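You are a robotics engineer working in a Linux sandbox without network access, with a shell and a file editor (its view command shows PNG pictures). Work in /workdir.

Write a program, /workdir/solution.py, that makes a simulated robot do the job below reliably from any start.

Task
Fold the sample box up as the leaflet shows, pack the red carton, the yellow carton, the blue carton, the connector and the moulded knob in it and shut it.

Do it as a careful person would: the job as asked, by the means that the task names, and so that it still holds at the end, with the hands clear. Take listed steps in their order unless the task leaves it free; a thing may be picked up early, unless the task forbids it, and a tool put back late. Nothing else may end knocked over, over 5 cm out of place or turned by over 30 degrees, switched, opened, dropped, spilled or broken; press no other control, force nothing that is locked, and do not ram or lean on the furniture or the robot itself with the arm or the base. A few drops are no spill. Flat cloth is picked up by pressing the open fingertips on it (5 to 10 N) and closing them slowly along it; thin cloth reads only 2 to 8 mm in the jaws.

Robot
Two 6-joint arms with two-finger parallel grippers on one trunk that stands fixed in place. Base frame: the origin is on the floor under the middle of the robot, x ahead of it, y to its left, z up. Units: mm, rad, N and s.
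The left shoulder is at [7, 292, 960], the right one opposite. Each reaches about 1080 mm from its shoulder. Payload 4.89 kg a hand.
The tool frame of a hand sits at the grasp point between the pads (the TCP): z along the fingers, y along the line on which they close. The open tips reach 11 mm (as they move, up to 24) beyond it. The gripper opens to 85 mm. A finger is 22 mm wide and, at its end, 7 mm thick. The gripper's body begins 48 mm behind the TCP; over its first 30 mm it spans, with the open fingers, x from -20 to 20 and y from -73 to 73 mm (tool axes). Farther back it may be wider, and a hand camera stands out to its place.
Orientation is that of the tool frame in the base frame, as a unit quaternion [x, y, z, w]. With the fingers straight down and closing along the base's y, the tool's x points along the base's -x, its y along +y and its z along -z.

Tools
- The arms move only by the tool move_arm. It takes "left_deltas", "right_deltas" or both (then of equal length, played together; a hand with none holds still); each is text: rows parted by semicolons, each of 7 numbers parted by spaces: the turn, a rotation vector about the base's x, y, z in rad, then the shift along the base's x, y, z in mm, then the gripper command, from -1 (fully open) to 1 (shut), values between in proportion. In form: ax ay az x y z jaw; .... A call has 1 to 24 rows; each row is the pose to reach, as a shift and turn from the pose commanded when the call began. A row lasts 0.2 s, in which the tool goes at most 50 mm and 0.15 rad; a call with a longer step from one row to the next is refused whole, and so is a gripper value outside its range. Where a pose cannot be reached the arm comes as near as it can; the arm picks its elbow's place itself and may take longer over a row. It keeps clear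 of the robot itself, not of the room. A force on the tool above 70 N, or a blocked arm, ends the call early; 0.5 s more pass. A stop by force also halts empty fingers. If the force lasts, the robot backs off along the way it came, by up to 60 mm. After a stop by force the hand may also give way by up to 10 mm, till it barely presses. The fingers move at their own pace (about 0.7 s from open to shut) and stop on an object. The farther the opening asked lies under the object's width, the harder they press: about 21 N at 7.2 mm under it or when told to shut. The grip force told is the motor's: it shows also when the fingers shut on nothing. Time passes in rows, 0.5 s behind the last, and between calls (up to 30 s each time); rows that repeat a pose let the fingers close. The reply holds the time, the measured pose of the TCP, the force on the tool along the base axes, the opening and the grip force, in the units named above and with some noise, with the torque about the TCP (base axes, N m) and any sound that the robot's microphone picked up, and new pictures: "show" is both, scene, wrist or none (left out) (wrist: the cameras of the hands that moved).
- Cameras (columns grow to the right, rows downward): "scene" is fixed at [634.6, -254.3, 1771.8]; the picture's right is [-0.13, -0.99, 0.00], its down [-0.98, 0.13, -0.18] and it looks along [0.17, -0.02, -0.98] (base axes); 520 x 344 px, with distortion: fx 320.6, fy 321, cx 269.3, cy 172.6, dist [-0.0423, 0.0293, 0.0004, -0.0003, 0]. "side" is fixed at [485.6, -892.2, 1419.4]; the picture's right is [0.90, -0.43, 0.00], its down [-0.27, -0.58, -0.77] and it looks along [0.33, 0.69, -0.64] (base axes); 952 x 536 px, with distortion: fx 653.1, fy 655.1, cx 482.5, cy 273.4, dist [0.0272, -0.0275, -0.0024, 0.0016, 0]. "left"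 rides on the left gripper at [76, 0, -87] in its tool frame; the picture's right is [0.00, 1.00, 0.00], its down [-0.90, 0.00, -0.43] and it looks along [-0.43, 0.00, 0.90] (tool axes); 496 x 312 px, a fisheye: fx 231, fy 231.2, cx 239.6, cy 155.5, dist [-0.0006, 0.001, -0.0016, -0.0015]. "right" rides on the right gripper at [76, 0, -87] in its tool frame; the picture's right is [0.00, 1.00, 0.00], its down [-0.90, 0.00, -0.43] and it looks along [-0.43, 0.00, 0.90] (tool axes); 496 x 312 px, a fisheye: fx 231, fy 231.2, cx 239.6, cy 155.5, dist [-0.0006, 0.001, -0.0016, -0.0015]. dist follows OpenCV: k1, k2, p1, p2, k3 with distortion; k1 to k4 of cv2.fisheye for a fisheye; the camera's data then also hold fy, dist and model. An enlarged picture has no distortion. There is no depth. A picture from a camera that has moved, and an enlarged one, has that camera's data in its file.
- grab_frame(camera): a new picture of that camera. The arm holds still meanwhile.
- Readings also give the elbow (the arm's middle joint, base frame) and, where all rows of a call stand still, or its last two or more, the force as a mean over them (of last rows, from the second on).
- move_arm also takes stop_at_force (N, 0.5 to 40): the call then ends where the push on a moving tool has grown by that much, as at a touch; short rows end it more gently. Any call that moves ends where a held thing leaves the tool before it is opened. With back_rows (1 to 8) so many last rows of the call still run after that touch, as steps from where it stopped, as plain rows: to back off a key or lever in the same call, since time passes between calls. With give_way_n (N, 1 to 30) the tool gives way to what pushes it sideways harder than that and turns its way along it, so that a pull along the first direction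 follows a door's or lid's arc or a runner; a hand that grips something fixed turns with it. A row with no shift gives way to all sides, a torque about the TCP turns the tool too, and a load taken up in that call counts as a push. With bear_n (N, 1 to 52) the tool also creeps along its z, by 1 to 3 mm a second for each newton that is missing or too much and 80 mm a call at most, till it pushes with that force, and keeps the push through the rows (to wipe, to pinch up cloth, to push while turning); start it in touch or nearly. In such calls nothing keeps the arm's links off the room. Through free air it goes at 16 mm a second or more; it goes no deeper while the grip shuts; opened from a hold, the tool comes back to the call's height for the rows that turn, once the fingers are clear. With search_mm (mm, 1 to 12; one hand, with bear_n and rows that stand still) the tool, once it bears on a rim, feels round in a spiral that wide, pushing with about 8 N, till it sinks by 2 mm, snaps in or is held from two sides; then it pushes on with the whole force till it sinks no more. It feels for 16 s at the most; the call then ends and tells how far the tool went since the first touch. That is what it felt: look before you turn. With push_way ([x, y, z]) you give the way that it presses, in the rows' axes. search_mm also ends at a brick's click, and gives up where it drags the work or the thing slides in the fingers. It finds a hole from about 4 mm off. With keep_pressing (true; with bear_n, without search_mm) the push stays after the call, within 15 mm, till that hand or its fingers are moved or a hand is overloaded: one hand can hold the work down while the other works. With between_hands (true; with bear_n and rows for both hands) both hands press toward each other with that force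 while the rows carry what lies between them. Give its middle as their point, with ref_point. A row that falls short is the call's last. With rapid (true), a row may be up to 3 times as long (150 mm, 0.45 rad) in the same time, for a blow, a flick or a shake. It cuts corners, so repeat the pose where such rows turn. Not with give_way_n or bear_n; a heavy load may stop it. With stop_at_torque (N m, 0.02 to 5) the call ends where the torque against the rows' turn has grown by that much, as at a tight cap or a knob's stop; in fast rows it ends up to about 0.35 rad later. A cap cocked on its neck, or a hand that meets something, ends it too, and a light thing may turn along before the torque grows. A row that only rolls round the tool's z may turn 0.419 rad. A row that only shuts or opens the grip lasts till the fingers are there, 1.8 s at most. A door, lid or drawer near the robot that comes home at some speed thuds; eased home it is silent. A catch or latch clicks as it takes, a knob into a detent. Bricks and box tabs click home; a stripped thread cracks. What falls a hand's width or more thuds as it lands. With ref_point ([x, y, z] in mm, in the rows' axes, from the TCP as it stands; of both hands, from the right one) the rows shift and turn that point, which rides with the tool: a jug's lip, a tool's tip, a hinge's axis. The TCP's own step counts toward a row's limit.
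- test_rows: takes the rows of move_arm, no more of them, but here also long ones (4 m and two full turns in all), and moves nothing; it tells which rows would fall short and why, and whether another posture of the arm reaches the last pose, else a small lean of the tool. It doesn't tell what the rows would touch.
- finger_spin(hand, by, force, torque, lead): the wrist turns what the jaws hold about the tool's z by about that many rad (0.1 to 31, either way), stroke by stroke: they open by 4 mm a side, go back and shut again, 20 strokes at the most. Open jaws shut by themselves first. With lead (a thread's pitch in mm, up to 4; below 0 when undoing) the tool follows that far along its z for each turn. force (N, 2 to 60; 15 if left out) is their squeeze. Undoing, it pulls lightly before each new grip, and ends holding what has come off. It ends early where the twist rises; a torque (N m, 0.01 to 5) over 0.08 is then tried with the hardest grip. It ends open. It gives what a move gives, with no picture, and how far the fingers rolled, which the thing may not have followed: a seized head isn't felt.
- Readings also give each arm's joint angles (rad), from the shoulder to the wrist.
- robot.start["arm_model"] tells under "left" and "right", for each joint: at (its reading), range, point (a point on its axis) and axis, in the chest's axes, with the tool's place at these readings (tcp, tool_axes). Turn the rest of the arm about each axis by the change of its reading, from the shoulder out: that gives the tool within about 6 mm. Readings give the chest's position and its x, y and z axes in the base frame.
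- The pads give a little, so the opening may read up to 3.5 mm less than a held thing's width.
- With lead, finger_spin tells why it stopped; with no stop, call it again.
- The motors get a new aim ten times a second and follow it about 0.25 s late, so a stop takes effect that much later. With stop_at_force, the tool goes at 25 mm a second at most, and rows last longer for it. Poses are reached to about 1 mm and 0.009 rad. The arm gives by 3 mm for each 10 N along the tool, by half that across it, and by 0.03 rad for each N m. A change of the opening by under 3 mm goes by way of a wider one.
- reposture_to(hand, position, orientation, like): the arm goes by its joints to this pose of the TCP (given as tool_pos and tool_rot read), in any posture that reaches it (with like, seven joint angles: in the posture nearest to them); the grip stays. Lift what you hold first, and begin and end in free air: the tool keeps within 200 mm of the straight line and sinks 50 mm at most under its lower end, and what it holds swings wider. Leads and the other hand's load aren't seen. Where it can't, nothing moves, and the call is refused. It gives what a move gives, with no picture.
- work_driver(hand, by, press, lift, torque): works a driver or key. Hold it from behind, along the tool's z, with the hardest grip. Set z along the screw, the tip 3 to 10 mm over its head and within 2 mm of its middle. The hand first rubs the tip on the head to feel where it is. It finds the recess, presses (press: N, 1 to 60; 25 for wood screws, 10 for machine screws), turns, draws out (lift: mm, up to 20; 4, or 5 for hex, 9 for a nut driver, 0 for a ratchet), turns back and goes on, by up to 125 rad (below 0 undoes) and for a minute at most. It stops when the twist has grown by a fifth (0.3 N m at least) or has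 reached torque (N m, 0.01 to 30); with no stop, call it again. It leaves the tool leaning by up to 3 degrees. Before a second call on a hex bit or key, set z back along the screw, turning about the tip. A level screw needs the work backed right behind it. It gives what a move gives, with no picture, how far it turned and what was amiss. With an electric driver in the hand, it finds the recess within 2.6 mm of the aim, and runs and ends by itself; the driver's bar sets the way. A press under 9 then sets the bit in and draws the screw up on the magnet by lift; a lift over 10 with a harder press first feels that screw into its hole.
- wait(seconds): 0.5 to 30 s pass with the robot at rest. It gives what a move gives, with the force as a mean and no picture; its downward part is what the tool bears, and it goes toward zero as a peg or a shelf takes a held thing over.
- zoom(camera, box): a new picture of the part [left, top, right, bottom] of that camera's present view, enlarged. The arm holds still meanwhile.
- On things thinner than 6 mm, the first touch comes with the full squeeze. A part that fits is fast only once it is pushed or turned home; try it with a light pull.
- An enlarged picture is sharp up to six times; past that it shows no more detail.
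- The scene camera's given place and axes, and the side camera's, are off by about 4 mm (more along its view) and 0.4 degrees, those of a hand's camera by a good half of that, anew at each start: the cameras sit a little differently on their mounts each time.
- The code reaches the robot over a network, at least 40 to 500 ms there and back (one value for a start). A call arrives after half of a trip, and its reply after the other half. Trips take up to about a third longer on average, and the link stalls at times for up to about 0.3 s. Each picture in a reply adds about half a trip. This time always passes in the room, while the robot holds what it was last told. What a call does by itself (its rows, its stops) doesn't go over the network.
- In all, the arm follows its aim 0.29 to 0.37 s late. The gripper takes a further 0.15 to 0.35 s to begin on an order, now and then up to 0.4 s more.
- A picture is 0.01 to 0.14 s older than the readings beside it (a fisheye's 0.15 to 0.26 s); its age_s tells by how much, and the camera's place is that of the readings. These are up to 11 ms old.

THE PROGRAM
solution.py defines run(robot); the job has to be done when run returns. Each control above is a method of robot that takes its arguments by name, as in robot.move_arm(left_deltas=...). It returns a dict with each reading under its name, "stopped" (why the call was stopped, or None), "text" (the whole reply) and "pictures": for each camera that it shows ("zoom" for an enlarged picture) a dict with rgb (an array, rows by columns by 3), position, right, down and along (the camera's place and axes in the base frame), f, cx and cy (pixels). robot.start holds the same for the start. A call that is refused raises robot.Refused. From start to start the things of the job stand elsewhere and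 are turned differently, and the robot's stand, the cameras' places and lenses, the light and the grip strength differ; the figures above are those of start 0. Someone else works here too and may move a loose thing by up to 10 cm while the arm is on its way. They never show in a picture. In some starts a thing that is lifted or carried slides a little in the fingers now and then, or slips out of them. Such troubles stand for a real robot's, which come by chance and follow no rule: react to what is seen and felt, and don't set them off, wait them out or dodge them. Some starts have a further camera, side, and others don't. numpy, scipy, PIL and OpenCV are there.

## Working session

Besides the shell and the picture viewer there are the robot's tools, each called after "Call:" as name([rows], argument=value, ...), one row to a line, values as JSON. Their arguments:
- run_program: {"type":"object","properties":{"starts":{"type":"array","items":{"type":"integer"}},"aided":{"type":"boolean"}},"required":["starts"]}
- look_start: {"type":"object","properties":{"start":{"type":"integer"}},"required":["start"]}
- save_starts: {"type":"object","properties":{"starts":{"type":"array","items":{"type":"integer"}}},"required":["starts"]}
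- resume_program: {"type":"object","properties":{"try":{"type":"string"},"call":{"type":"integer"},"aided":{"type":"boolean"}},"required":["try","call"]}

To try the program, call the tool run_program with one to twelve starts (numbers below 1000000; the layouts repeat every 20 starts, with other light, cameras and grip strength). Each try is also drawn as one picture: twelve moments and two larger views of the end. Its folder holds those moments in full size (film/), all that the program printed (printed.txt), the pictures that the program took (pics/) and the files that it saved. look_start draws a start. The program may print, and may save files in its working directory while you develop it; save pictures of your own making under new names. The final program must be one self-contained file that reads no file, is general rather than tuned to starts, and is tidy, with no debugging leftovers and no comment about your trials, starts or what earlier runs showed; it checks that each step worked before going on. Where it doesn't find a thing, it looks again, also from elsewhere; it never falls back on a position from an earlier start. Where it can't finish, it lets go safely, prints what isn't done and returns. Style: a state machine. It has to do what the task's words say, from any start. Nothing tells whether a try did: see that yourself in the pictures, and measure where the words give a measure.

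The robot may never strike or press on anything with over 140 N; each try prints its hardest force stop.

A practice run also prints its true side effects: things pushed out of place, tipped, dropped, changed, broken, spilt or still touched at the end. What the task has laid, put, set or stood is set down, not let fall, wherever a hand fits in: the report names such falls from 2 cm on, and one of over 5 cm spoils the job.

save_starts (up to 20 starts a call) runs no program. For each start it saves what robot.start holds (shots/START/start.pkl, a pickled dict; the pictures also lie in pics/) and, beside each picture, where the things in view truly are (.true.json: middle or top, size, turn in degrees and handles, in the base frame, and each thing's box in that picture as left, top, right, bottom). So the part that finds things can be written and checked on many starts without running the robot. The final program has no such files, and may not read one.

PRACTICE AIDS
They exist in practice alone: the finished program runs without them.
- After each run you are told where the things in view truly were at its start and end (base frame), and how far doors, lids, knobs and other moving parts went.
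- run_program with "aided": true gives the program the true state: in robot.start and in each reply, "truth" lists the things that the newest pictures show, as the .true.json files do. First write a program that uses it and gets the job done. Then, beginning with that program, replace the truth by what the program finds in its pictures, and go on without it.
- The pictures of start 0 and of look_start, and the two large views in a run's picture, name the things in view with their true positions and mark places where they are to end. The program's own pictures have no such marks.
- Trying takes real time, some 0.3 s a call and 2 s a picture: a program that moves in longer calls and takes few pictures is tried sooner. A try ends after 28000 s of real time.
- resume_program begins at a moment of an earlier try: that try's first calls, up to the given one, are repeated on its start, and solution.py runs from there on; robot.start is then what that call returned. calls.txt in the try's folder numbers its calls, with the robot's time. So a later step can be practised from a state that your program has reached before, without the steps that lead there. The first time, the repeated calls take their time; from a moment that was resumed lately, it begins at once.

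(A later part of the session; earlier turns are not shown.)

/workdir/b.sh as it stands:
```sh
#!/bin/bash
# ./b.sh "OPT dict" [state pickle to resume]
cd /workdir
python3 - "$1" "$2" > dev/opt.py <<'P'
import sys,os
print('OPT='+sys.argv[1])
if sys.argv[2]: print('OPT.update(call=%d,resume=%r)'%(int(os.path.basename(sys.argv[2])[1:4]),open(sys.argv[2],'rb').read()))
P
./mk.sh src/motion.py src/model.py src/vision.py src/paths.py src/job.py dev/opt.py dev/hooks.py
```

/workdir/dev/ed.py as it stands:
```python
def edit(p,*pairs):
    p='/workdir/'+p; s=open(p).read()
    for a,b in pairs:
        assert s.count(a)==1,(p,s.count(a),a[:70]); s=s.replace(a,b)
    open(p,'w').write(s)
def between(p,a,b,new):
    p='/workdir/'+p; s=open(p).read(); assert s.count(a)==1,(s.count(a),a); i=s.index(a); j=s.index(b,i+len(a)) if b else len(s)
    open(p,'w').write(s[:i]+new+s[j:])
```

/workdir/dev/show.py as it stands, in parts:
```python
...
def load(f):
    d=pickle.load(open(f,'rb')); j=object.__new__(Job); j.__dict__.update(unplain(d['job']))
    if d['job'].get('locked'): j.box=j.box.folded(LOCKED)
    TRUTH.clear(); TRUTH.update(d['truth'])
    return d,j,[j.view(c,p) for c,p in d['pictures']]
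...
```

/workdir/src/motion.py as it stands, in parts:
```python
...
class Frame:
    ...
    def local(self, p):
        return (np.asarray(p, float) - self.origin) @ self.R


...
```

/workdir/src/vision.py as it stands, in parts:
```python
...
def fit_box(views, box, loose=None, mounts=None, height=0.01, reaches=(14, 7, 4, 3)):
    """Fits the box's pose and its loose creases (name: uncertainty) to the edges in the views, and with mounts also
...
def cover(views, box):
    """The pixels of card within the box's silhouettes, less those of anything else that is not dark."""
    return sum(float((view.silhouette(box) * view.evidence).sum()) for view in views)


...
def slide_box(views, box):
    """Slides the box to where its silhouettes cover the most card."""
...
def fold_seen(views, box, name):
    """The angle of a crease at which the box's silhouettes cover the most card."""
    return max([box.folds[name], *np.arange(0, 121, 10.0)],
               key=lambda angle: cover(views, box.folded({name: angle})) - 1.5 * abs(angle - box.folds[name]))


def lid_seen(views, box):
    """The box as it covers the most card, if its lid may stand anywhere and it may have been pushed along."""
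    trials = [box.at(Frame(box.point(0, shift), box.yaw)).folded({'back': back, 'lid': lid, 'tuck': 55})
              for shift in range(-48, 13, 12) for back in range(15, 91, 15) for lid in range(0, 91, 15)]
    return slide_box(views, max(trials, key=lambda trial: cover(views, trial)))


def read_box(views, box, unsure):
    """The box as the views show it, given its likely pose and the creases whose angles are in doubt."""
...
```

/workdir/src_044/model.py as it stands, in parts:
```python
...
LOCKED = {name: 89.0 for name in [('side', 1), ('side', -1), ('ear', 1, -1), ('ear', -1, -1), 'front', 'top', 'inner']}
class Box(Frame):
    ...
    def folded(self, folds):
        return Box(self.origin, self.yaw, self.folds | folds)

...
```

View /workdir/pics/show.png

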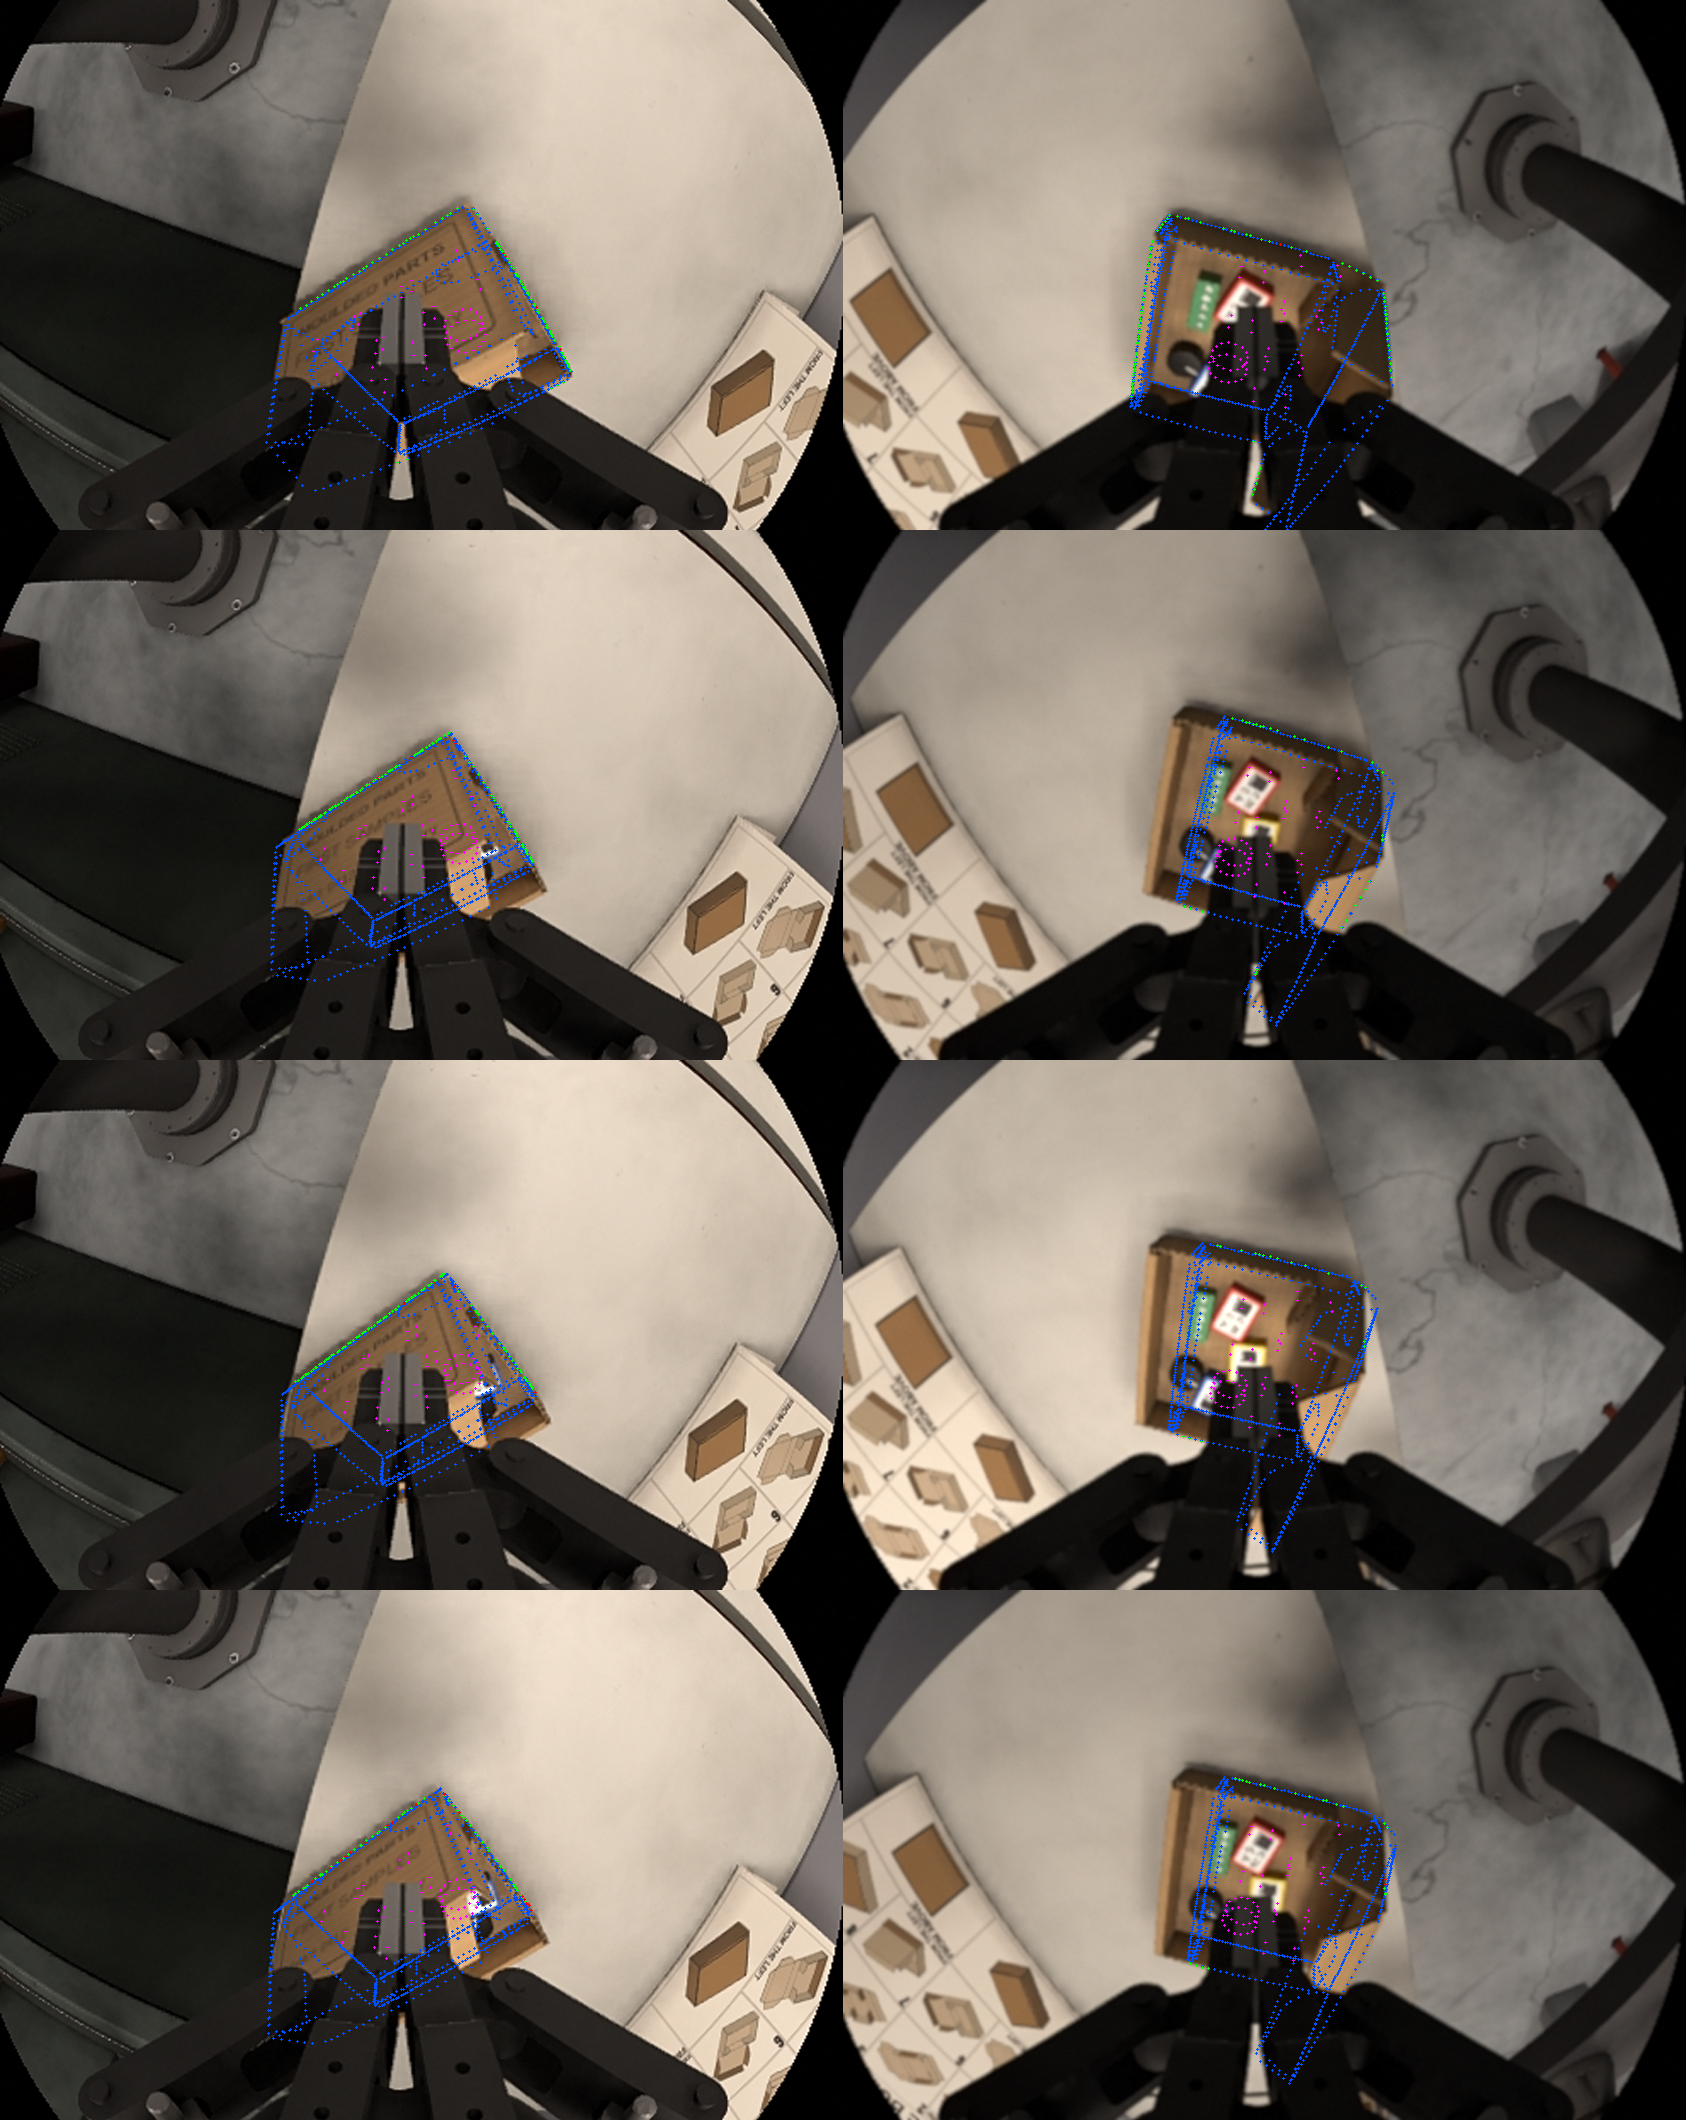

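```bash
cd /workdir && cat > /tmp/e4.py <<'E'
exec(open('/workdir/dev/ed.py').read())
between('src/vision.py','def read_box',None,'''def read_box(views, box, unsure):
    """The box as the views show it, given its likely pose and the creases whose angles are in doubt,
    and the share of its rim that is where it should be."""
    def refined(box, unsure):
        box = fit_box(views, box, reaches=(14, 7))[0]
        for name in unsure * (2 if 'lid' in unsure else 1):
            box = box.folded({name: fold_seen(views, box, name)})
        loose = {name: 8 if name in unsure else 2 for name, angle in box.folds.items()
                 if angle > 2 and not (box.locked and name in LOCKED)}
        return fit_box(views, box, loose, reaches=(7, 4, 3))

    found = refined(box, unsure)
    if found[1] < 0.45:
        found = max(found, refined(slide_box(views, box), unsure), key=lambda fit: fit[1])
    if 'lid' in unsure or found[1] < 0.58 and box.folds['back'] > 10:
        found = max(found, refined(lid_seen(views, box), ['back', 'lid', 'tuck']), key=lambda fit: cover(views, fit[0]))
    return found
''')
E
python3 /tmp/e4.py; cat > dev/t_lid.py <<'E'
import sys; sys.path.insert(0,'/workdir/dev')
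from show import *
for r in sorted(glob.glob('/workdir/runs/%s*'%sys.argv[1])):
    out=[]
    for f in sorted(glob.glob(r+'/v*_look.pkl')):
        d=pickle.load(open(f,'rb'))
        if 'lid' not in d['job']['unsure'] and len(sys.argv)<3: continue
        d,j,vs=load(f)
        if j.box.folds['back']<10: continue
        B,q=read_box(vs,j.box,j.unsure)
        out.append('%s:q%.0f %s b%.0f l%.0f t%.0f |'%(f[-12:-9],q*100,j.box.local(B.origin)[:2],B.folds['back'],B.folds['lid'],B.folds['tuck']))
    print(r[-8:],' '.join(out))
E
python3 dev/t_lid.py 045 1 | tr '|' '\n' | tail -6; python3 dev/t_lid.py 044;  python3 dev/t_lid.py 042
```

```text
 066:q73 [-0.3 -0.6] b24 l35 t55 
 068:q81 [ 11.  -33.4] b23 l78 t44 
 070:q80 [  0.1 -33.7] b20 l81 t62 
 072:q68 [ -3.9 -41.9] b23 l77 t65 
 074:q71 [ -0.8 -32.6] b23 l77 t58 

start200 042:q72 [ 0.  -0.7] b41 l1 t41 | 096:q56 [ 0.  -0.7] b85 l93 t55 |
start201 042:q76 [-0.2 -1.4] b39 l3 t43 | 100:q57 [ 0.5 -1.2] b85 l93 t55 |
start202 042:q74 [ 0.1 -1.1] b0 l0 t34 |
start203 044:q80 [-0.1 -2.5] b37 l9 t34 | 098:q57 [ 0.9 -1.9] b85 l94 t86 |
start204 044:q82 [-0.2 -1.5] b40 l1 t39 | 098:q62 [ 0.7 -2.2] b85 l94 t55 |
start205 042:q76 [-0.3 -1.7] b40 l2 t40 | 096:q55 [ 0.8 -2.1] b85 l94 t55 |
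start206 042:q77 [-0.5 -1.3] b41 l1 t40 | 088:q48 [ 0.8 -0.9] b86 l93 t40 |
start207 044:q77 [-0.  -1.6] b41 l1 t41 | 102:q63 [ 0.9 -1. ] b85 l93 t86 |
start209 042:q77 [ 0.1 -2.4] b39 l2 t41 | 104:q60 [ 0.6 -1.1] b85 l91 t49 |
start210 047:q83 [-0.4 -1.7] b40 l4 t57 | 099:q63 [ 2.7 -4.7] b84 l94 t55 |
start217 042:q72 [-0.7 -1.1] b42 l0 t39 | 100:q72 [2.1 0.5] b84 l94 t86 |
start222 042:q80 [-0.7 -0.7] b0 l0 t53 |
start102 
start103 055:q77 [-0.4 -1.1] b41 l3 t40 | 117:q63 [ 0.3 -4.6] b84 l92 t86 |
start105 053:q79 [-0.1 -1.5] b40 l2 t42 | 111:q64 [-1.1 -3.3] b84 l93 t55 |
_start11 055:q76 [-0.2 -1.1] b39 l1 t58 | 113:q73 [ 0.4 -1.1] b84 l92 t50 |
_start12 053:q72 [-0.1 -2. ] b41 l1 t39 | 111:q53 [ 0.1 -4.1] b84 l94 t55 |
_start13 055:q73 [ 0.8 -0.9] b41 l0 t39 | 113:q46 [ 1.1 -2. ] b85 l93 t55 |
_start16 053:q68 [-0.5 -1.5] b40 l0 t41 | 111:q52 [-0.  -2.3] b85 l92 t55 |
_start17 055:q82 [-0.6 -1.7] b41 l0 t40 | 113:q60 [ 0.2 -0.6] b85 l91 t50 |
_start18 053:q73 [-0.4 -1.6] b39 l5 t43 | 111:q50 [ 2.4 -2.5] b85 l94 t55 |
_start19 053:q83 [-0.7 -1.3] b41 l0 t40 | 111:q45 [ 0.5 -3.1] b86 l92 t55 |
2_start8 053:q76 [-0.3 -2.1] b36 l13 t43 | 111:q42 [-0.7 -5.2] b86 l91 t55 |
2_start9 053:q75 [-0.1 -1.7] b39 l0 t42 | 115:q59 [ 0.3 -2.6] b84 l95 t86 |
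```

```bash
cd /workdir && ./b.sh "dict(setbacks=6)"
```

```text
(no output)
```

Call:
run_program(starts=[242,262,208,211,212,213,214,215,216,218,219,220])

```text
start 242: the program ran to its end; ended at 658 s after 226 calls; force stops 0; side effects: none; picture: runs/047_start242/film.png
truly, at the start (base frame, mm): sample box middle [653.0, 363.0, 741.0], turned -25.0 degrees; red carton middle [876.0, 150.0, 748.0], turned -112.0 degrees; sample box inside top [654.0, 365.0, 743.0], turned -25.0 degrees; yellow carton middle [916.0, 305.0, 748.0], turned -161.0 degrees; blue carton middle [834.0, 339.0, 748.0], turned 31.0 degrees; connector middle [505.0, 520.0, 748.0], turned -82.0 degrees; moulded knob middle [565.0, 614.0, 748.0], turned 91.0 degrees; sample box left side middle [556.0, 409.0, 741.0], turned to 0.0 degrees (shut 90.0, open 0.0); sample box left back ear middle [592.0, 485.0, 741.0], turned to 0.0 degrees (shut 90.0, open 0.0); sample box left front ear middle [520.0, 330.0, 741.0], turned to -0.0 degrees (shut 90.0, open 0.0); sample box left lid wing middle [636.0, 556.0, 741.0], turned to 0.0 degrees (shut 90.0, open 0.0); sample box back wall middle [689.0, 440.0, 741.0], turned to -0.0 degrees (shut 90.0, open 0.0); sample box front wall middle [618.0, 287.0, 741.0], turned to -0.0 degrees (shut 90.0, open 0.0); sample box wall top middle [608.0, 265.0, 741.0], turned to -0.0 degrees (shut 90.0, open 0.0); sample box inner wall middle [598.0, 244.0, 741.0], turned to -0.0 degrees (shut 90.0, open 0.0); sample box lid middle [723.0, 512.0, 741.0], turned to -0.0 degrees (shut 90.0, open 0.0)
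truly, at the end (base frame, mm): sample box middle [636.0, 336.0, 741.0], turned 102.0 degrees; red carton middle [627.0, 284.0, 751.0], turned 101.0 degrees; sample box inside top [634.0, 336.0, 743.0], turned 102.0 degrees; yellow carton middle [618.0, 332.0, 751.0], turned 101.0 degrees; blue carton middle [608.0, 381.0, 751.0], turned -79.0 degrees; connector middle [666.0, 313.0, 751.0], turned 101.0 degrees; moulded knob middle [652.0, 380.0, 751.0], turned 72.0 degrees; sample box right back ear middle [564.0, 386.0, 762.0], turned to 89.3 degrees (shut 90.0, open 0.0); sample box left lid wing middle [648.0, 254.0, 766.0], turned to 87.3 degrees (shut 90.0, open 0.0); sample box left side middle [654.0, 251.0, 762.0], turned to 89.5 degrees (shut 90.0, open 0.0); sample box left front ear middle [708.0, 289.0, 762.0], turned to 89.5 degrees (shut 90.0, open 0.0); sample box back wall middle [572.0, 323.0, 762.0], turned to 86.9 degrees (shut 90.0, open 0.0); sample box lid middle [629.0, 335.0, 782.0], turned to 94.0 degrees (shut 90.0, open 0.0); sample box right lid wing middle [615.0, 415.0, 766.0], turned to 90.5 degrees (shut 90.0, open 0.0); sample box wall top middle [696.0, 348.0, 783.0], turned to 79.7 degrees (shut 90.0, open 0.0); sample box right side middle [619.0, 421.0, 762.0], turned to 89.5 degrees (shut 90.0, open 0.0)
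truly, parts that move: sample box left side turns from 90 (shut) to 0 (open) degrees: 0 at the start, 0 to 138.7 on the way, 89.5 at the end; sample box left back ear turns from 90 (shut) to 0 (open) degrees: 0 at the start, -9.3 to 142.6 on the way, 89.3 at the end; sample box left front ear turns from 90 (shut) to 0 (open) degrees: -0 at the start, -9.3 to 138.7 on the way, 89.5 at the end; sample box left lid wing turns from 90 (shut) to 0 (open) degrees: 0 at the start, 0 to 149.7 on the way, 87.3 at the end; sample box back wall turns from 90 (shut) to 0 (open) degrees: -0 at the start, -0.4 to 90.6 on the way, 86.9 at the end; sample box front wall turns from 90 (shut) to 0 (open) degrees: -0 at the start, -0.1 to 91.5 on the way, 89.4 at the end; sample box wall top turns from 90 (shut) to 0 (open) degrees: -0 at the start, -0 to 89.9 on the way, 79.7 at the end; sample box inner wall turns from 90 (shut) to 0 (open) degrees: -0 at the start, -0 to 122.5 on the way, 99.1 at the end
The box is folded, packed and shut.

start 262: the program ran to its end; ended at 634 s after 226 calls; force stops 0; side effects: none; picture: runs/047_start262/film.png
truly, at the start (base frame, mm): sample box middle [653.0, 363.0, 741.0], turned -25.0 degrees; red carton middle [876.0, 150.0, 748.0], turned -112.0 degrees; sample box inside top [654.0, 365.0, 743.0], turned -25.0 degrees; yellow carton middle [916.0, 305.0, 748.0], turned -161.0 degrees; blue carton middle [835.0, 339.0, 748.0], turned 31.0 degrees; connector middle [505.0, 520.0, 748.0], turned -82.0 degrees; moulded knob middle [565.0, 613.0, 748.0], turned 91.0 degrees; sample box left side middle [556.0, 409.0, 741.0], turned to 0.0 degrees (shut 90.0, open 0.0); sample box left back ear middle [592.0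, 485.0, 741.0], turned to 0.0 degrees (shut 90.0, open 0.0); sample box inner wall middle [598.0, 243.0, 741.0], turned to -0.0 degrees (shut 90.0, open 0.0); sample box left front ear middle [520.0, 330.0, 741.0], turned to -0.0 degrees (shut 90.0, open 0.0); sample box wall top middle [608.0, 265.0, 741.0], turned to -0.0 degrees (shut 90.0, open 0.0); sample box left lid wing middle [636.0, 556.0, 741.0], turned to 0.0 degrees (shut 90.0, open 0.0); sample box front wall middle [618.0, 286.0, 741.0], turned to -0.0 degrees (shut 90.0, open 0.0); spacer sleeve middle [424.0, 797.0, 756.0], turned -45.0 degrees; black thumb nut middle [352.0, 796.0, 754.0], turned -135.0 degrees
truly, at the end (base frame, mm): sample box middle [642.0, 334.0, 741.0], turned 101.0 degrees; red carton middle [632.0, 282.0, 751.0], turned 100.0 degrees; sample box inside top [641.0, 333.0, 743.0], turned 101.0 degrees; yellow carton middle [624.0, 330.0, 751.0], turned 101.0 degrees; blue carton middle [613.0, 379.0, 751.0], turned -79.0 degrees; connector middle [672.0, 312.0, 751.0], turned 101.0 degrees; moulded knob middle [656.0, 377.0, 751.0], turned 72.0 degrees; sample box left lid wing middle [653.0, 252.0, 766.0], turned to 90.3 degrees (shut 90.0, open 0.0); sample box left side middle [659.0, 248.0, 762.0], turned to 89.4 degrees (shut 90.0, open 0.0); sample box right back ear middle [570.0, 384.0, 762.0], turned to 89.3 degrees (shut 90.0, open 0.0); sample box left front ear middle [714.0, 285.0, 762.0], turned to 89.5 degrees (shut 90.0, open 0.0); sample box back wall middle [578.0, 321.0, 762.0], turned to 87.0 degrees (shut 90.0, open 0.0); sample box lid middle [635.0, 332.0, 781.0], turned to 94.5 degrees (shut 90.0, open 0.0); sample box right lid wing middle [622.0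, 413.0, 766.0], turned to 90.0 degrees (shut 90.0, open 0.0); sample box wall top middle [702.0, 345.0, 783.0], turned to 79.4 degrees (shut 90.0, open 0.0); sample box left back ear middle [594.0, 260.0, 762.0], turned to 89.3 degrees (shut 90.0, open 0.0)
truly, parts that move: sample box left side turns from 90 (shut) to 0 (open) degrees: 0 at the start, -0.1 to 135.8 on the way, 89.4 at the end; sample box left back ear turns from 90 (shut) to 0 (open) degrees: 0 at the start, -3.1 to 147.9 on the way, 89.3 at the end; sample box inner wall turns from 90 (shut) to 0 (open) degrees: -0 at the start, -0 to 123.4 on the way, 99.5 at the end; sample box left front ear turns from 90 (shut) to 0 (open) degrees: -0 at the start, -3.1 to 139 on the way, 89.5 at the end; sample box wall top turns from 90 (shut) to 0 (open) degrees: -0 at the start, -0 to 89.7 on the way, 79.4 at the end; sample box left lid wing turns from 90 (shut) to 0 (open) degrees: 0 at the start, 0 to 156.9 on the way, 90.3 at the end; sample box front wall turns from 90 (shut) to 0 (open) degrees: -0 at the start, -0.1 to 91.4 on the way, 89.4 at the end; sample box back wall turns from 90 (shut) to 0 (open) degrees: -0 at the start, -0.2 to 90.6 on the way, 87 at the end
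The box is folded, packed and shut.

start 208: the program ran to its end; ended at 687 s after 237 calls; force stops 0; side effects: none; picture: runs/047_start208/film.png
truly, at the start (base frame, mm): sample box middle [744.0, -184.0, 741.0], turned -94.0 degrees; red carton middle [942.0, -517.0, 748.0], turned -93.0 degrees; sample box inside top [745.0, -184.0, 743.0], turned -94.0 degrees; yellow carton middle [650.0, -349.0, 748.0], turned -66.0 degrees; blue carton middle [853.0, -366.0, 748.0], turned -17.0 degrees; connector middle [943.0, -33.0, 748.0], turned 5.0 degrees; moulded knob middle [761.0, 34.0, 748.0], turned 83.0 degrees; sample box left front ear middle [665.0, -71.0, 741.0], turned to -0.0 degrees (shut 90.0, open 0.0); sample box right front ear middle [650.0, -284.0, 741.0], turned to -0.0 degrees (shut 90.0, open 0.0); sample box left side middle [752.0, -77.0, 741.0], turned to 0.0 degrees (shut 90.0, open 0.0); sample box inner wall middle [612.0, -174.0, 741.0], turned to 0.0 degrees (shut 90.0, open 0.0); sample box wall top middle [635.0, -176.0, 741.0], turned to -0.0 degrees (shut 90.0, open 0.0); sample box front wall middle [659.0, -178.0, 741.0], turned to -0.0 degrees (shut 90.0, open 0.0); sample box right side middle [736.0, -291.0, 741.0], turned to 0.0 degrees (shut 90.0, open 0.0); sample box left back ear middle [835.0, -84.0, 741.0], turned to 0.0 degrees (shut 90.0, open 0.0); sample box right back ear middle [820.0, -297.0, 741.0], turned to 0.0 degrees (shut 90.0, open 0.0)
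truly, at the end (base frame, mm): sample box middle [763.0, -172.0, 741.0], turned 90.0 degrees; red carton middle [744.0, -125.0, 751.0], turned 89.0 degrees; sample box inside top [762.0, -172.0, 743.0], turned 90.0 degrees; yellow carton middle [743.0, -175.0, 751.0], turned 90.0 degrees; blue carton middle [745.0, -223.0, 751.0], turned 90.0 degrees; connector middle [788.0, -146.0, 751.0], turned 91.0 degrees; moulded knob middle [787.0, -213.0, 751.0], turned 53.0 degrees; sample box left lid wing middle [758.0, -254.0, 766.0], turned to 90.2 degrees (shut 90.0, open 0.0); sample box right lid wing middle [759.0, -91.0, 766.0], turned to 93.9 degrees (shut 90.0, open 0.0); sample box left back ear middle [702.0, -235.0, 762.0], turned to 89.3 degrees (shut 90.0, open 0.0); sample box left side middle [763.0, -259.0, 762.0], turned to 89.7 degrees (shut 90.0, open 0.0); sample box right back ear middle [703.0, -109.0, 762.0], turned to 89.3 degrees (shut 90.0, open 0.0); sample box right side middle [764.0, -85.0, 762.0], turned to 89.7 degrees (shut 90.0, open 0.0); sample box lid middle [756.0, -172.0, 781.0], turned to 94.1 degrees (shut 90.0, open 0.0); sample box back wall middle [698.0, -172.0, 762.0], turned to 87.0 degrees (shut 90.0, open 0.0); sample box left front ear middle [824.0, -233.0, 762.0], turned to 89.5 degrees (shut 90.0, open 0.0)
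truly, parts that move: sample box left front ear turns from 90 (shut) to 0 (open) degrees: -0 at the start, -4.5 to 141.1 on the way, 89.5 at the end; sample box right front ear turns from 90 (shut) to 0 (open) degrees: -0 at the start, -10.1 to 145.4 on the way, 89.5 at the end; sample box left side turns from 90 (shut) to 0 (open) degrees: 0 at the start, -0.2 to 136.5 on the way, 89.7 at the end; sample box inner wall turns from 90 (shut) to 0 (open) degrees: 0 at the start, 0 to 110.3 on the way, 95.5 at the end; sample box wall top turns from 90 (shut) to 0 (open) degrees: -0 at the start, -0 to 90.6 on the way, 83.4 at the end; sample box front wall turns from 90 (shut) to 0 (open) degrees: -0 at the start, -1.8 to 90.9 on the way, 89.3 at the end; sample box right side turns from 90 (shut) to 0 (open) degrees: 0 at the start, 0 to 139.1 on the way, 89.7 at the end; sample box left back ear turns from 90 (shut) to 0 (open) degrees: 0 at the start, -4.5 to 145 on the way, 89.3 at the end
The box is folded, packed and shut.

start 211: the program ran to its end; ended at 693 s after 235 calls; force stops 0; side effects: none; picture: runs/047_start211/film.png
truly, at the start (base frame, mm): sample box middle [746.0, -198.0, 741.0], turned -105.0 degrees; red carton middle [849.0, -391.0, 748.0], turned -39.0 degrees; sample box inside top [748.0, -198.0, 743.0], turned -105.0 degrees; yellow carton middle [920.0, -407.0, 748.0], turned -94.0 degrees; blue carton middle [687.0, -492.0, 748.0], turned -179.0 degrees; connector middle [754.0, 22.0, 748.0], turned 46.0 degrees; moulded knob middle [666.0, 25.0, 748.0], turned 123.0 degrees; sample box right front ear middle [636.0, -280.0, 741.0], turned to -0.0 degrees (shut 90.0, open 0.0); sample box right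 side middle [719.0, -302.0, 741.0], turned to 0.0 degrees (shut 90.0, open 0.0); sample box inner wall middle [619.0, -165.0, 741.0], turned to 0.0 degrees (shut 90.0, open 0.0); sample box wall top middle [641.0, -171.0, 741.0], turned to -0.0 degrees (shut 90.0, open 0.0); sample box front wall middle [664.0, -177.0, 741.0], turned to -0.0 degrees (shut 90.0, open 0.0); sample box left front ear middle [690.0, -73.0, 741.0], turned to -0.0 degrees (shut 90.0, open 0.0); sample box right back ear middle [801.0, -323.0, 741.0], turned to 0.0 degrees (shut 90.0, open 0.0); sample box left side middle [774.0, -94.0, 741.0], turned to 0.0 degrees (shut 90.0, open 0.0)
truly, at the end (base frame, mm): sample box middle [760.0, -170.0, 741.0], turned 89.0 degrees; red carton middle [740.0, -120.0, 751.0], turned 89.0 degrees; sample box inside top [758.0, -170.0, 743.0], turned 89.0 degrees; yellow carton middle [741.0, -172.0, 751.0], turned -91.0 degrees; blue carton middle [740.0, -222.0, 751.0], turned -91.0 degrees; connector middle [785.0, -142.0, 751.0], turned 89.0 degrees; moulded knob middle [782.0, -210.0, 751.0], turned 33.0 degrees; sample box right lid wing middle [756.0, -88.0, 765.0], turned to 89.7 degrees (shut 90.0, open 0.0); sample box left lid wing middle [754.0, -252.0, 765.0], turned to 90.7 degrees (shut 90.0, open 0.0); sample box right back ear middle [700.0, -106.0, 762.0], turned to 89.3 degrees (shut 90.0, open 0.0); sample box right side middle [761.0, -84.0, 762.0], turned to 89.6 degrees (shut 90.0, open 0.0); sample box left side middle [759.0, -257.0, 762.0], turned to 89.6 degrees (shut 90.0, open 0.0); sample box left back ear middle [698.0, -233.0, 762.0], turned to 89.3 degrees (shut 90.0, open 0.0); sample box lid middle [753.0, -170.0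, 780.0], turned to 94.9 degrees (shut 90.0, open 0.0); sample box back wall middle [695.0, -169.0, 762.0], turned to 87.0 degrees (shut 90.0, open 0.0); sample box right front ear middle [822.0, -110.0, 762.0], turned to 89.5 degrees (shut 90.0, open 0.0)
truly, parts that move: sample box right front ear turns from 90 (shut) to 0 (open) degrees: -0 at the start, -17.4 to 135.5 on the way, 89.5 at the end; sample box right side turns from 90 (shut) to 0 (open) degrees: 0 at the start, 0 to 142.1 on the way, 89.6 at the end; sample box inner wall turns from 90 (shut) to 0 (open) degrees: 0 at the start, 0 to 105.6 on the way, 93.9 at the end; sample box wall top turns from 90 (shut) to 0 (open) degrees: -0 at the start, -0 to 92.7 on the way, 85 at the end; sample box front wall turns from 90 (shut) to 0 (open) degrees: -0 at the start, -0.1 to 91.1 on the way, 89.3 at the end; sample box left front ear turns from 90 (shut) to 0 (open) degrees: -0 at the start, -5.6 to 141.6 on the way, 89.5 at the end; sample box right back ear turns from 90 (shut) to 0 (open) degrees: 0 at the start, -17.3 to 143.1 on the way, 89.3 at the end; sample box left side turns from 90 (shut) to 0 (open) degrees: 0 at the start, -0.2 to 137 on the way, 89.6 at the end
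Trouble in packing the things: the moulded knob is not in the jaws
The box is folded, packed and shut.

start 212: the program ran to its end; ended at 706 s after 244 calls; force stops 1, the hardest at 70 N; side effects: none; picture: runs/047_start212/film.png
truly, at the start (base frame, mm): sample box middle [787.0, -258.0, 741.0], turned -101.0 degrees; red carton middle [832.0, -524.0, 748.0], turned -10.0 degrees; sample box inside top [789.0, -258.0, 743.0], turned -101.0 degrees; yellow carton middle [920.0, -451.0, 748.0], turned -162.0 degrees; blue carton middle [738.0, -463.0, 748.0], turned 61.0 degrees; connector middle [775.0, 19.0, 748.0], turned 135.0 degrees; moulded knob middle [896.0, -25.0, 748.0], turned -145.0 degrees; black thumb nut middle [812.0, 264.0, 754.0], turned -180.0 degrees; spacer sleeve middle [863.0, 214.0, 756.0], turned -90.0 degrees; sample box left front ear middle [723.0, -136.0, 741.0], turned to -0.0 degrees (shut 90.0, open 0.0); sample box right front ear middle [682.0, -346.0, 741.0], turned to -0.0 degrees (shut 90.0, open 0.0); spacer sleeve middle [863.0, 268.0, 756.0], turned -90.0 degrees; black thumb nut middle [812.0, 326.0, 754.0], turned -180.0 degrees; short brush strip middle [920.0, 240.0, 779.0], turned -90.0 degrees; sample box inner wall middle [658.0, -233.0, 741.0], turned to 0.0 degrees (shut 90.0, open 0.0); sample box left side middle [808.0, -153.0, 741.0], turned to 0.0 degrees (shut 90.0, open 0.0)
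truly, at the end (base frame, mm): sample box middle [763.0, -172.0, 741.0], turned 90.0 degrees; red carton middle [745.0, -124.0, 751.0], turned 90.0 degrees; sample box inside top [761.0, -172.0, 743.0], turned 90.0 degrees; yellow carton middle [745.0, -172.0, 751.0], turned -90.0 degrees; blue carton middle [745.0, -223.0, 751.0], turned 90.0 degrees; connector middle [787.0, -144.0, 751.0], turned -89.0 degrees; moulded knob middle [789.0, -211.0, 751.0], turned -175.0 degrees; sample box left lid wing middle [758.0, -254.0, 765.0], turned to 90.9 degrees (shut 90.0, open 0.0); sample box right lid wing middle [759.0, -90.0, 765.0], turned to 88.7 degrees (shut 90.0, open 0.0); sample box left side middle [763.0, -259.0, 762.0], turned to 89.7 degrees (shut 90.0, open 0.0); sample box left back ear middle [702.0, -235.0, 762.0], turned to 89.3 degrees (shut 90.0, open 0.0); sample box right back ear middle [703.0, -108.0, 762.0], turned to 89.3 degrees (shut 90.0, open 0.0); sample box right side middle [764.0, -85.0, 762.0], turned to 89.7 degrees (shut 90.0, open 0.0); sample box lid middle [756.0, -172.0, 780.0], turned to 95.0 degrees (shut 90.0, open 0.0); sample box back wall middle [698.0, -172.0, 762.0], turned to 87.0 degrees (shut 90.0, open 0.0); sample box left front ear middle [824.0, -233.0, 762.0], turned to 89.5 degrees (shut 90.0, open 0.0)
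truly, parts that move: sample box left front ear turns from 90 (shut) to 0 (open) degrees: -0 at the start, -10.1 to 140.5 on the way, 89.5 at the end; sample box right front ear turns from 90 (shut) to 0 (open) degrees: -0 at the start, -9.2 to 140.5 on the way, 89.5 at the end; sample box inner wall turns from 90 (shut) to 0 (open) degrees: 0 at the start, 0 to 109.4 on the way, 95.5 at the end; sample box left side turns from 90 (shut) to 0 (open) degrees: 0 at the start, -0.2 to 139.1 on the way, 89.7 at the end; sample box wall top turns from 90 (shut) to 0 (open) degrees: -0 at the start, -0 to 89.9 on the way, 83.4 at the end; sample box right side turns from 90 (shut) to 0 (open) degrees: 0 at the start, 0 to 138.7 on the way, 89.7 at the end; sample box front wall turns from 90 (shut) to 0 (open) degrees: -0 at the start, -0 to 91.5 on the way, 89.3 at the end; sample box back wall turns from 90 (shut) to 0 (open) degrees: -0 at the start, -0.2 to 90.6 on the way, 87 at the end
Trouble in bringing the blank to the edge: stopped in row 23 (right hand): the force on the tool passed its limit at 70 N (the readings are from after the stop); the commanded pose is now the measured one
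Trouble in bringing the blank to the edge: the box seems to have moved
The box is folded, packed and shut.

start 213: the program ran to its end; ended at 700 s after 244 calls; force stops 1, the hardest at 70 N; side effects: none; picture: runs/047_start213/film.png
truly, at the start (base frame, mm): sample box middle [741.0, -267.0, 741.0], turned -83.0 degrees; red carton middle [785.0, -448.0, 748.0], turned -39.0 degrees; sample box inside top [743.0, -267.0, 743.0], turned -83.0 degrees; yellow carton middle [858.0, -424.0, 748.0], turned 36.0 degrees; blue carton middle [965.0, -403.0, 748.0], turned -79.0 degrees; connector middle [730.0, -20.0, 748.0], turned 37.0 degrees; moulded knob middle [801.0, 35.0, 748.0], turned 103.0 degrees; sample box right front ear middle [669.0, -384.0, 741.0], turned to -0.0 degrees (shut 90.0, open 0.0); sample box inner wall middle [610.0, -284.0, 741.0], turned to -0.0 degrees (shut 90.0, open 0.0); sample box wall top middle [634.0, -281.0, 741.0], turned to -0.0 degrees (shut 90.0, open 0.0); sample box left front ear middle [642.0, -172.0, 741.0], turned to -0.0 degrees (shut 90.0, open 0.0); sample box front wall middle [657.0, -278.0, 741.0], turned to -0.0 degrees (shut 90.0, open 0.0); sample box left side middle [728.0, -161.0, 741.0], turned to 0.0 degrees (shut 90.0, open 0.0); sample box right side middle [755.0, -374.0, 741.0], turned to 0.0 degrees (shut 90.0, open 0.0)
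truly, at the end (base frame, mm): sample box middle [759.0, -169.0, 741.0], turned 90.0 degrees; red carton middle [741.0, -122.0, 751.0], turned 90.0 degrees; sample box inside top [758.0, -169.0, 743.0], turned 90.0 degrees; yellow carton middle [740.0, -170.0, 751.0], turned 89.0 degrees; blue carton middle [740.0, -221.0, 751.0], turned 89.0 degrees; connector middle [784.0, -142.0, 751.0], turned 89.0 degrees; moulded knob middle [782.0, -211.0, 751.0], turned 72.0 degrees; sample box left lid wing middle [753.0, -251.0, 765.0], turned to 90.3 degrees (shut 90.0, open 0.0); sample box right lid wing middle [755.0, -87.0, 765.0], turned to 89.0 degrees (shut 90.0, open 0.0); sample box left side middle [759.0, -256.0, 762.0], turned to 89.7 degrees (shut 90.0, open 0.0); sample box right back ear middle [699.0, -105.0, 762.0], turned to 89.3 degrees (shut 90.0, open 0.0); sample box right side middle [760.0, -83.0, 762.0], turned to 89.7 degrees (shut 90.0, open 0.0); sample box left back ear middle [698.0, -232.0, 762.0], turned to 89.3 degrees (shut 90.0, open 0.0); sample box lid middle [752.0, -169.0, 780.0], turned to 95.0 degrees (shut 90.0, open 0.0); sample box back wall middle [694.0, -169.0, 762.0], turned to 87.0 degrees (shut 90.0, open 0.0); sample box left front ear middle [820.0, -231.0, 762.0], turned to 89.5 degrees (shut 90.0, open 0.0)
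truly, parts that move: sample box right front ear turns from 90 (shut) to 0 (open) degrees: -0 at the start, -7.9 to 137.2 on the way, 89.5 at the end; sample box inner wall turns from 90 (shut) to 0 (open) degrees: -0 at the start, -0 to 121.1 on the way, 104.9 at the end; sample box wall top turns from 90 (shut) to 0 (open) degrees: -0 at the start, -0 to 89.6 on the way, 73.7 at the end; sample box left front ear turns from 90 (shut) to 0 (open) degrees: -0 at the start, -6.6 to 141.6 on the way, 89.5 at the end; sample box front wall turns from 90 (shut) to 0 (open) degrees: -0 at the start, -0.1 to 91.7 on the way, 89.6 at the end; sample box left side turns from 90 (shut) to 0 (open) degrees: 0 at the start, -0.4 to 137.5 on the way, 89.7 at the end; sample box right side turns from 90 (shut) to 0 (open) degrees: 0 at the start, 0 to 138.1 on the way, 89.7 at the end; sample box back wall turns from 90 (shut) to 0 (open) degrees: -0 at the start, -0.3 to 90.6 on the way, 87 at the end
Trouble in raising the back wall: stopped in row 14 (right hand): the force on the tool passed its limit at 70 N (the readings are from after the stop); the commanded pose is now the measured one
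The box is folded, packed and shut.

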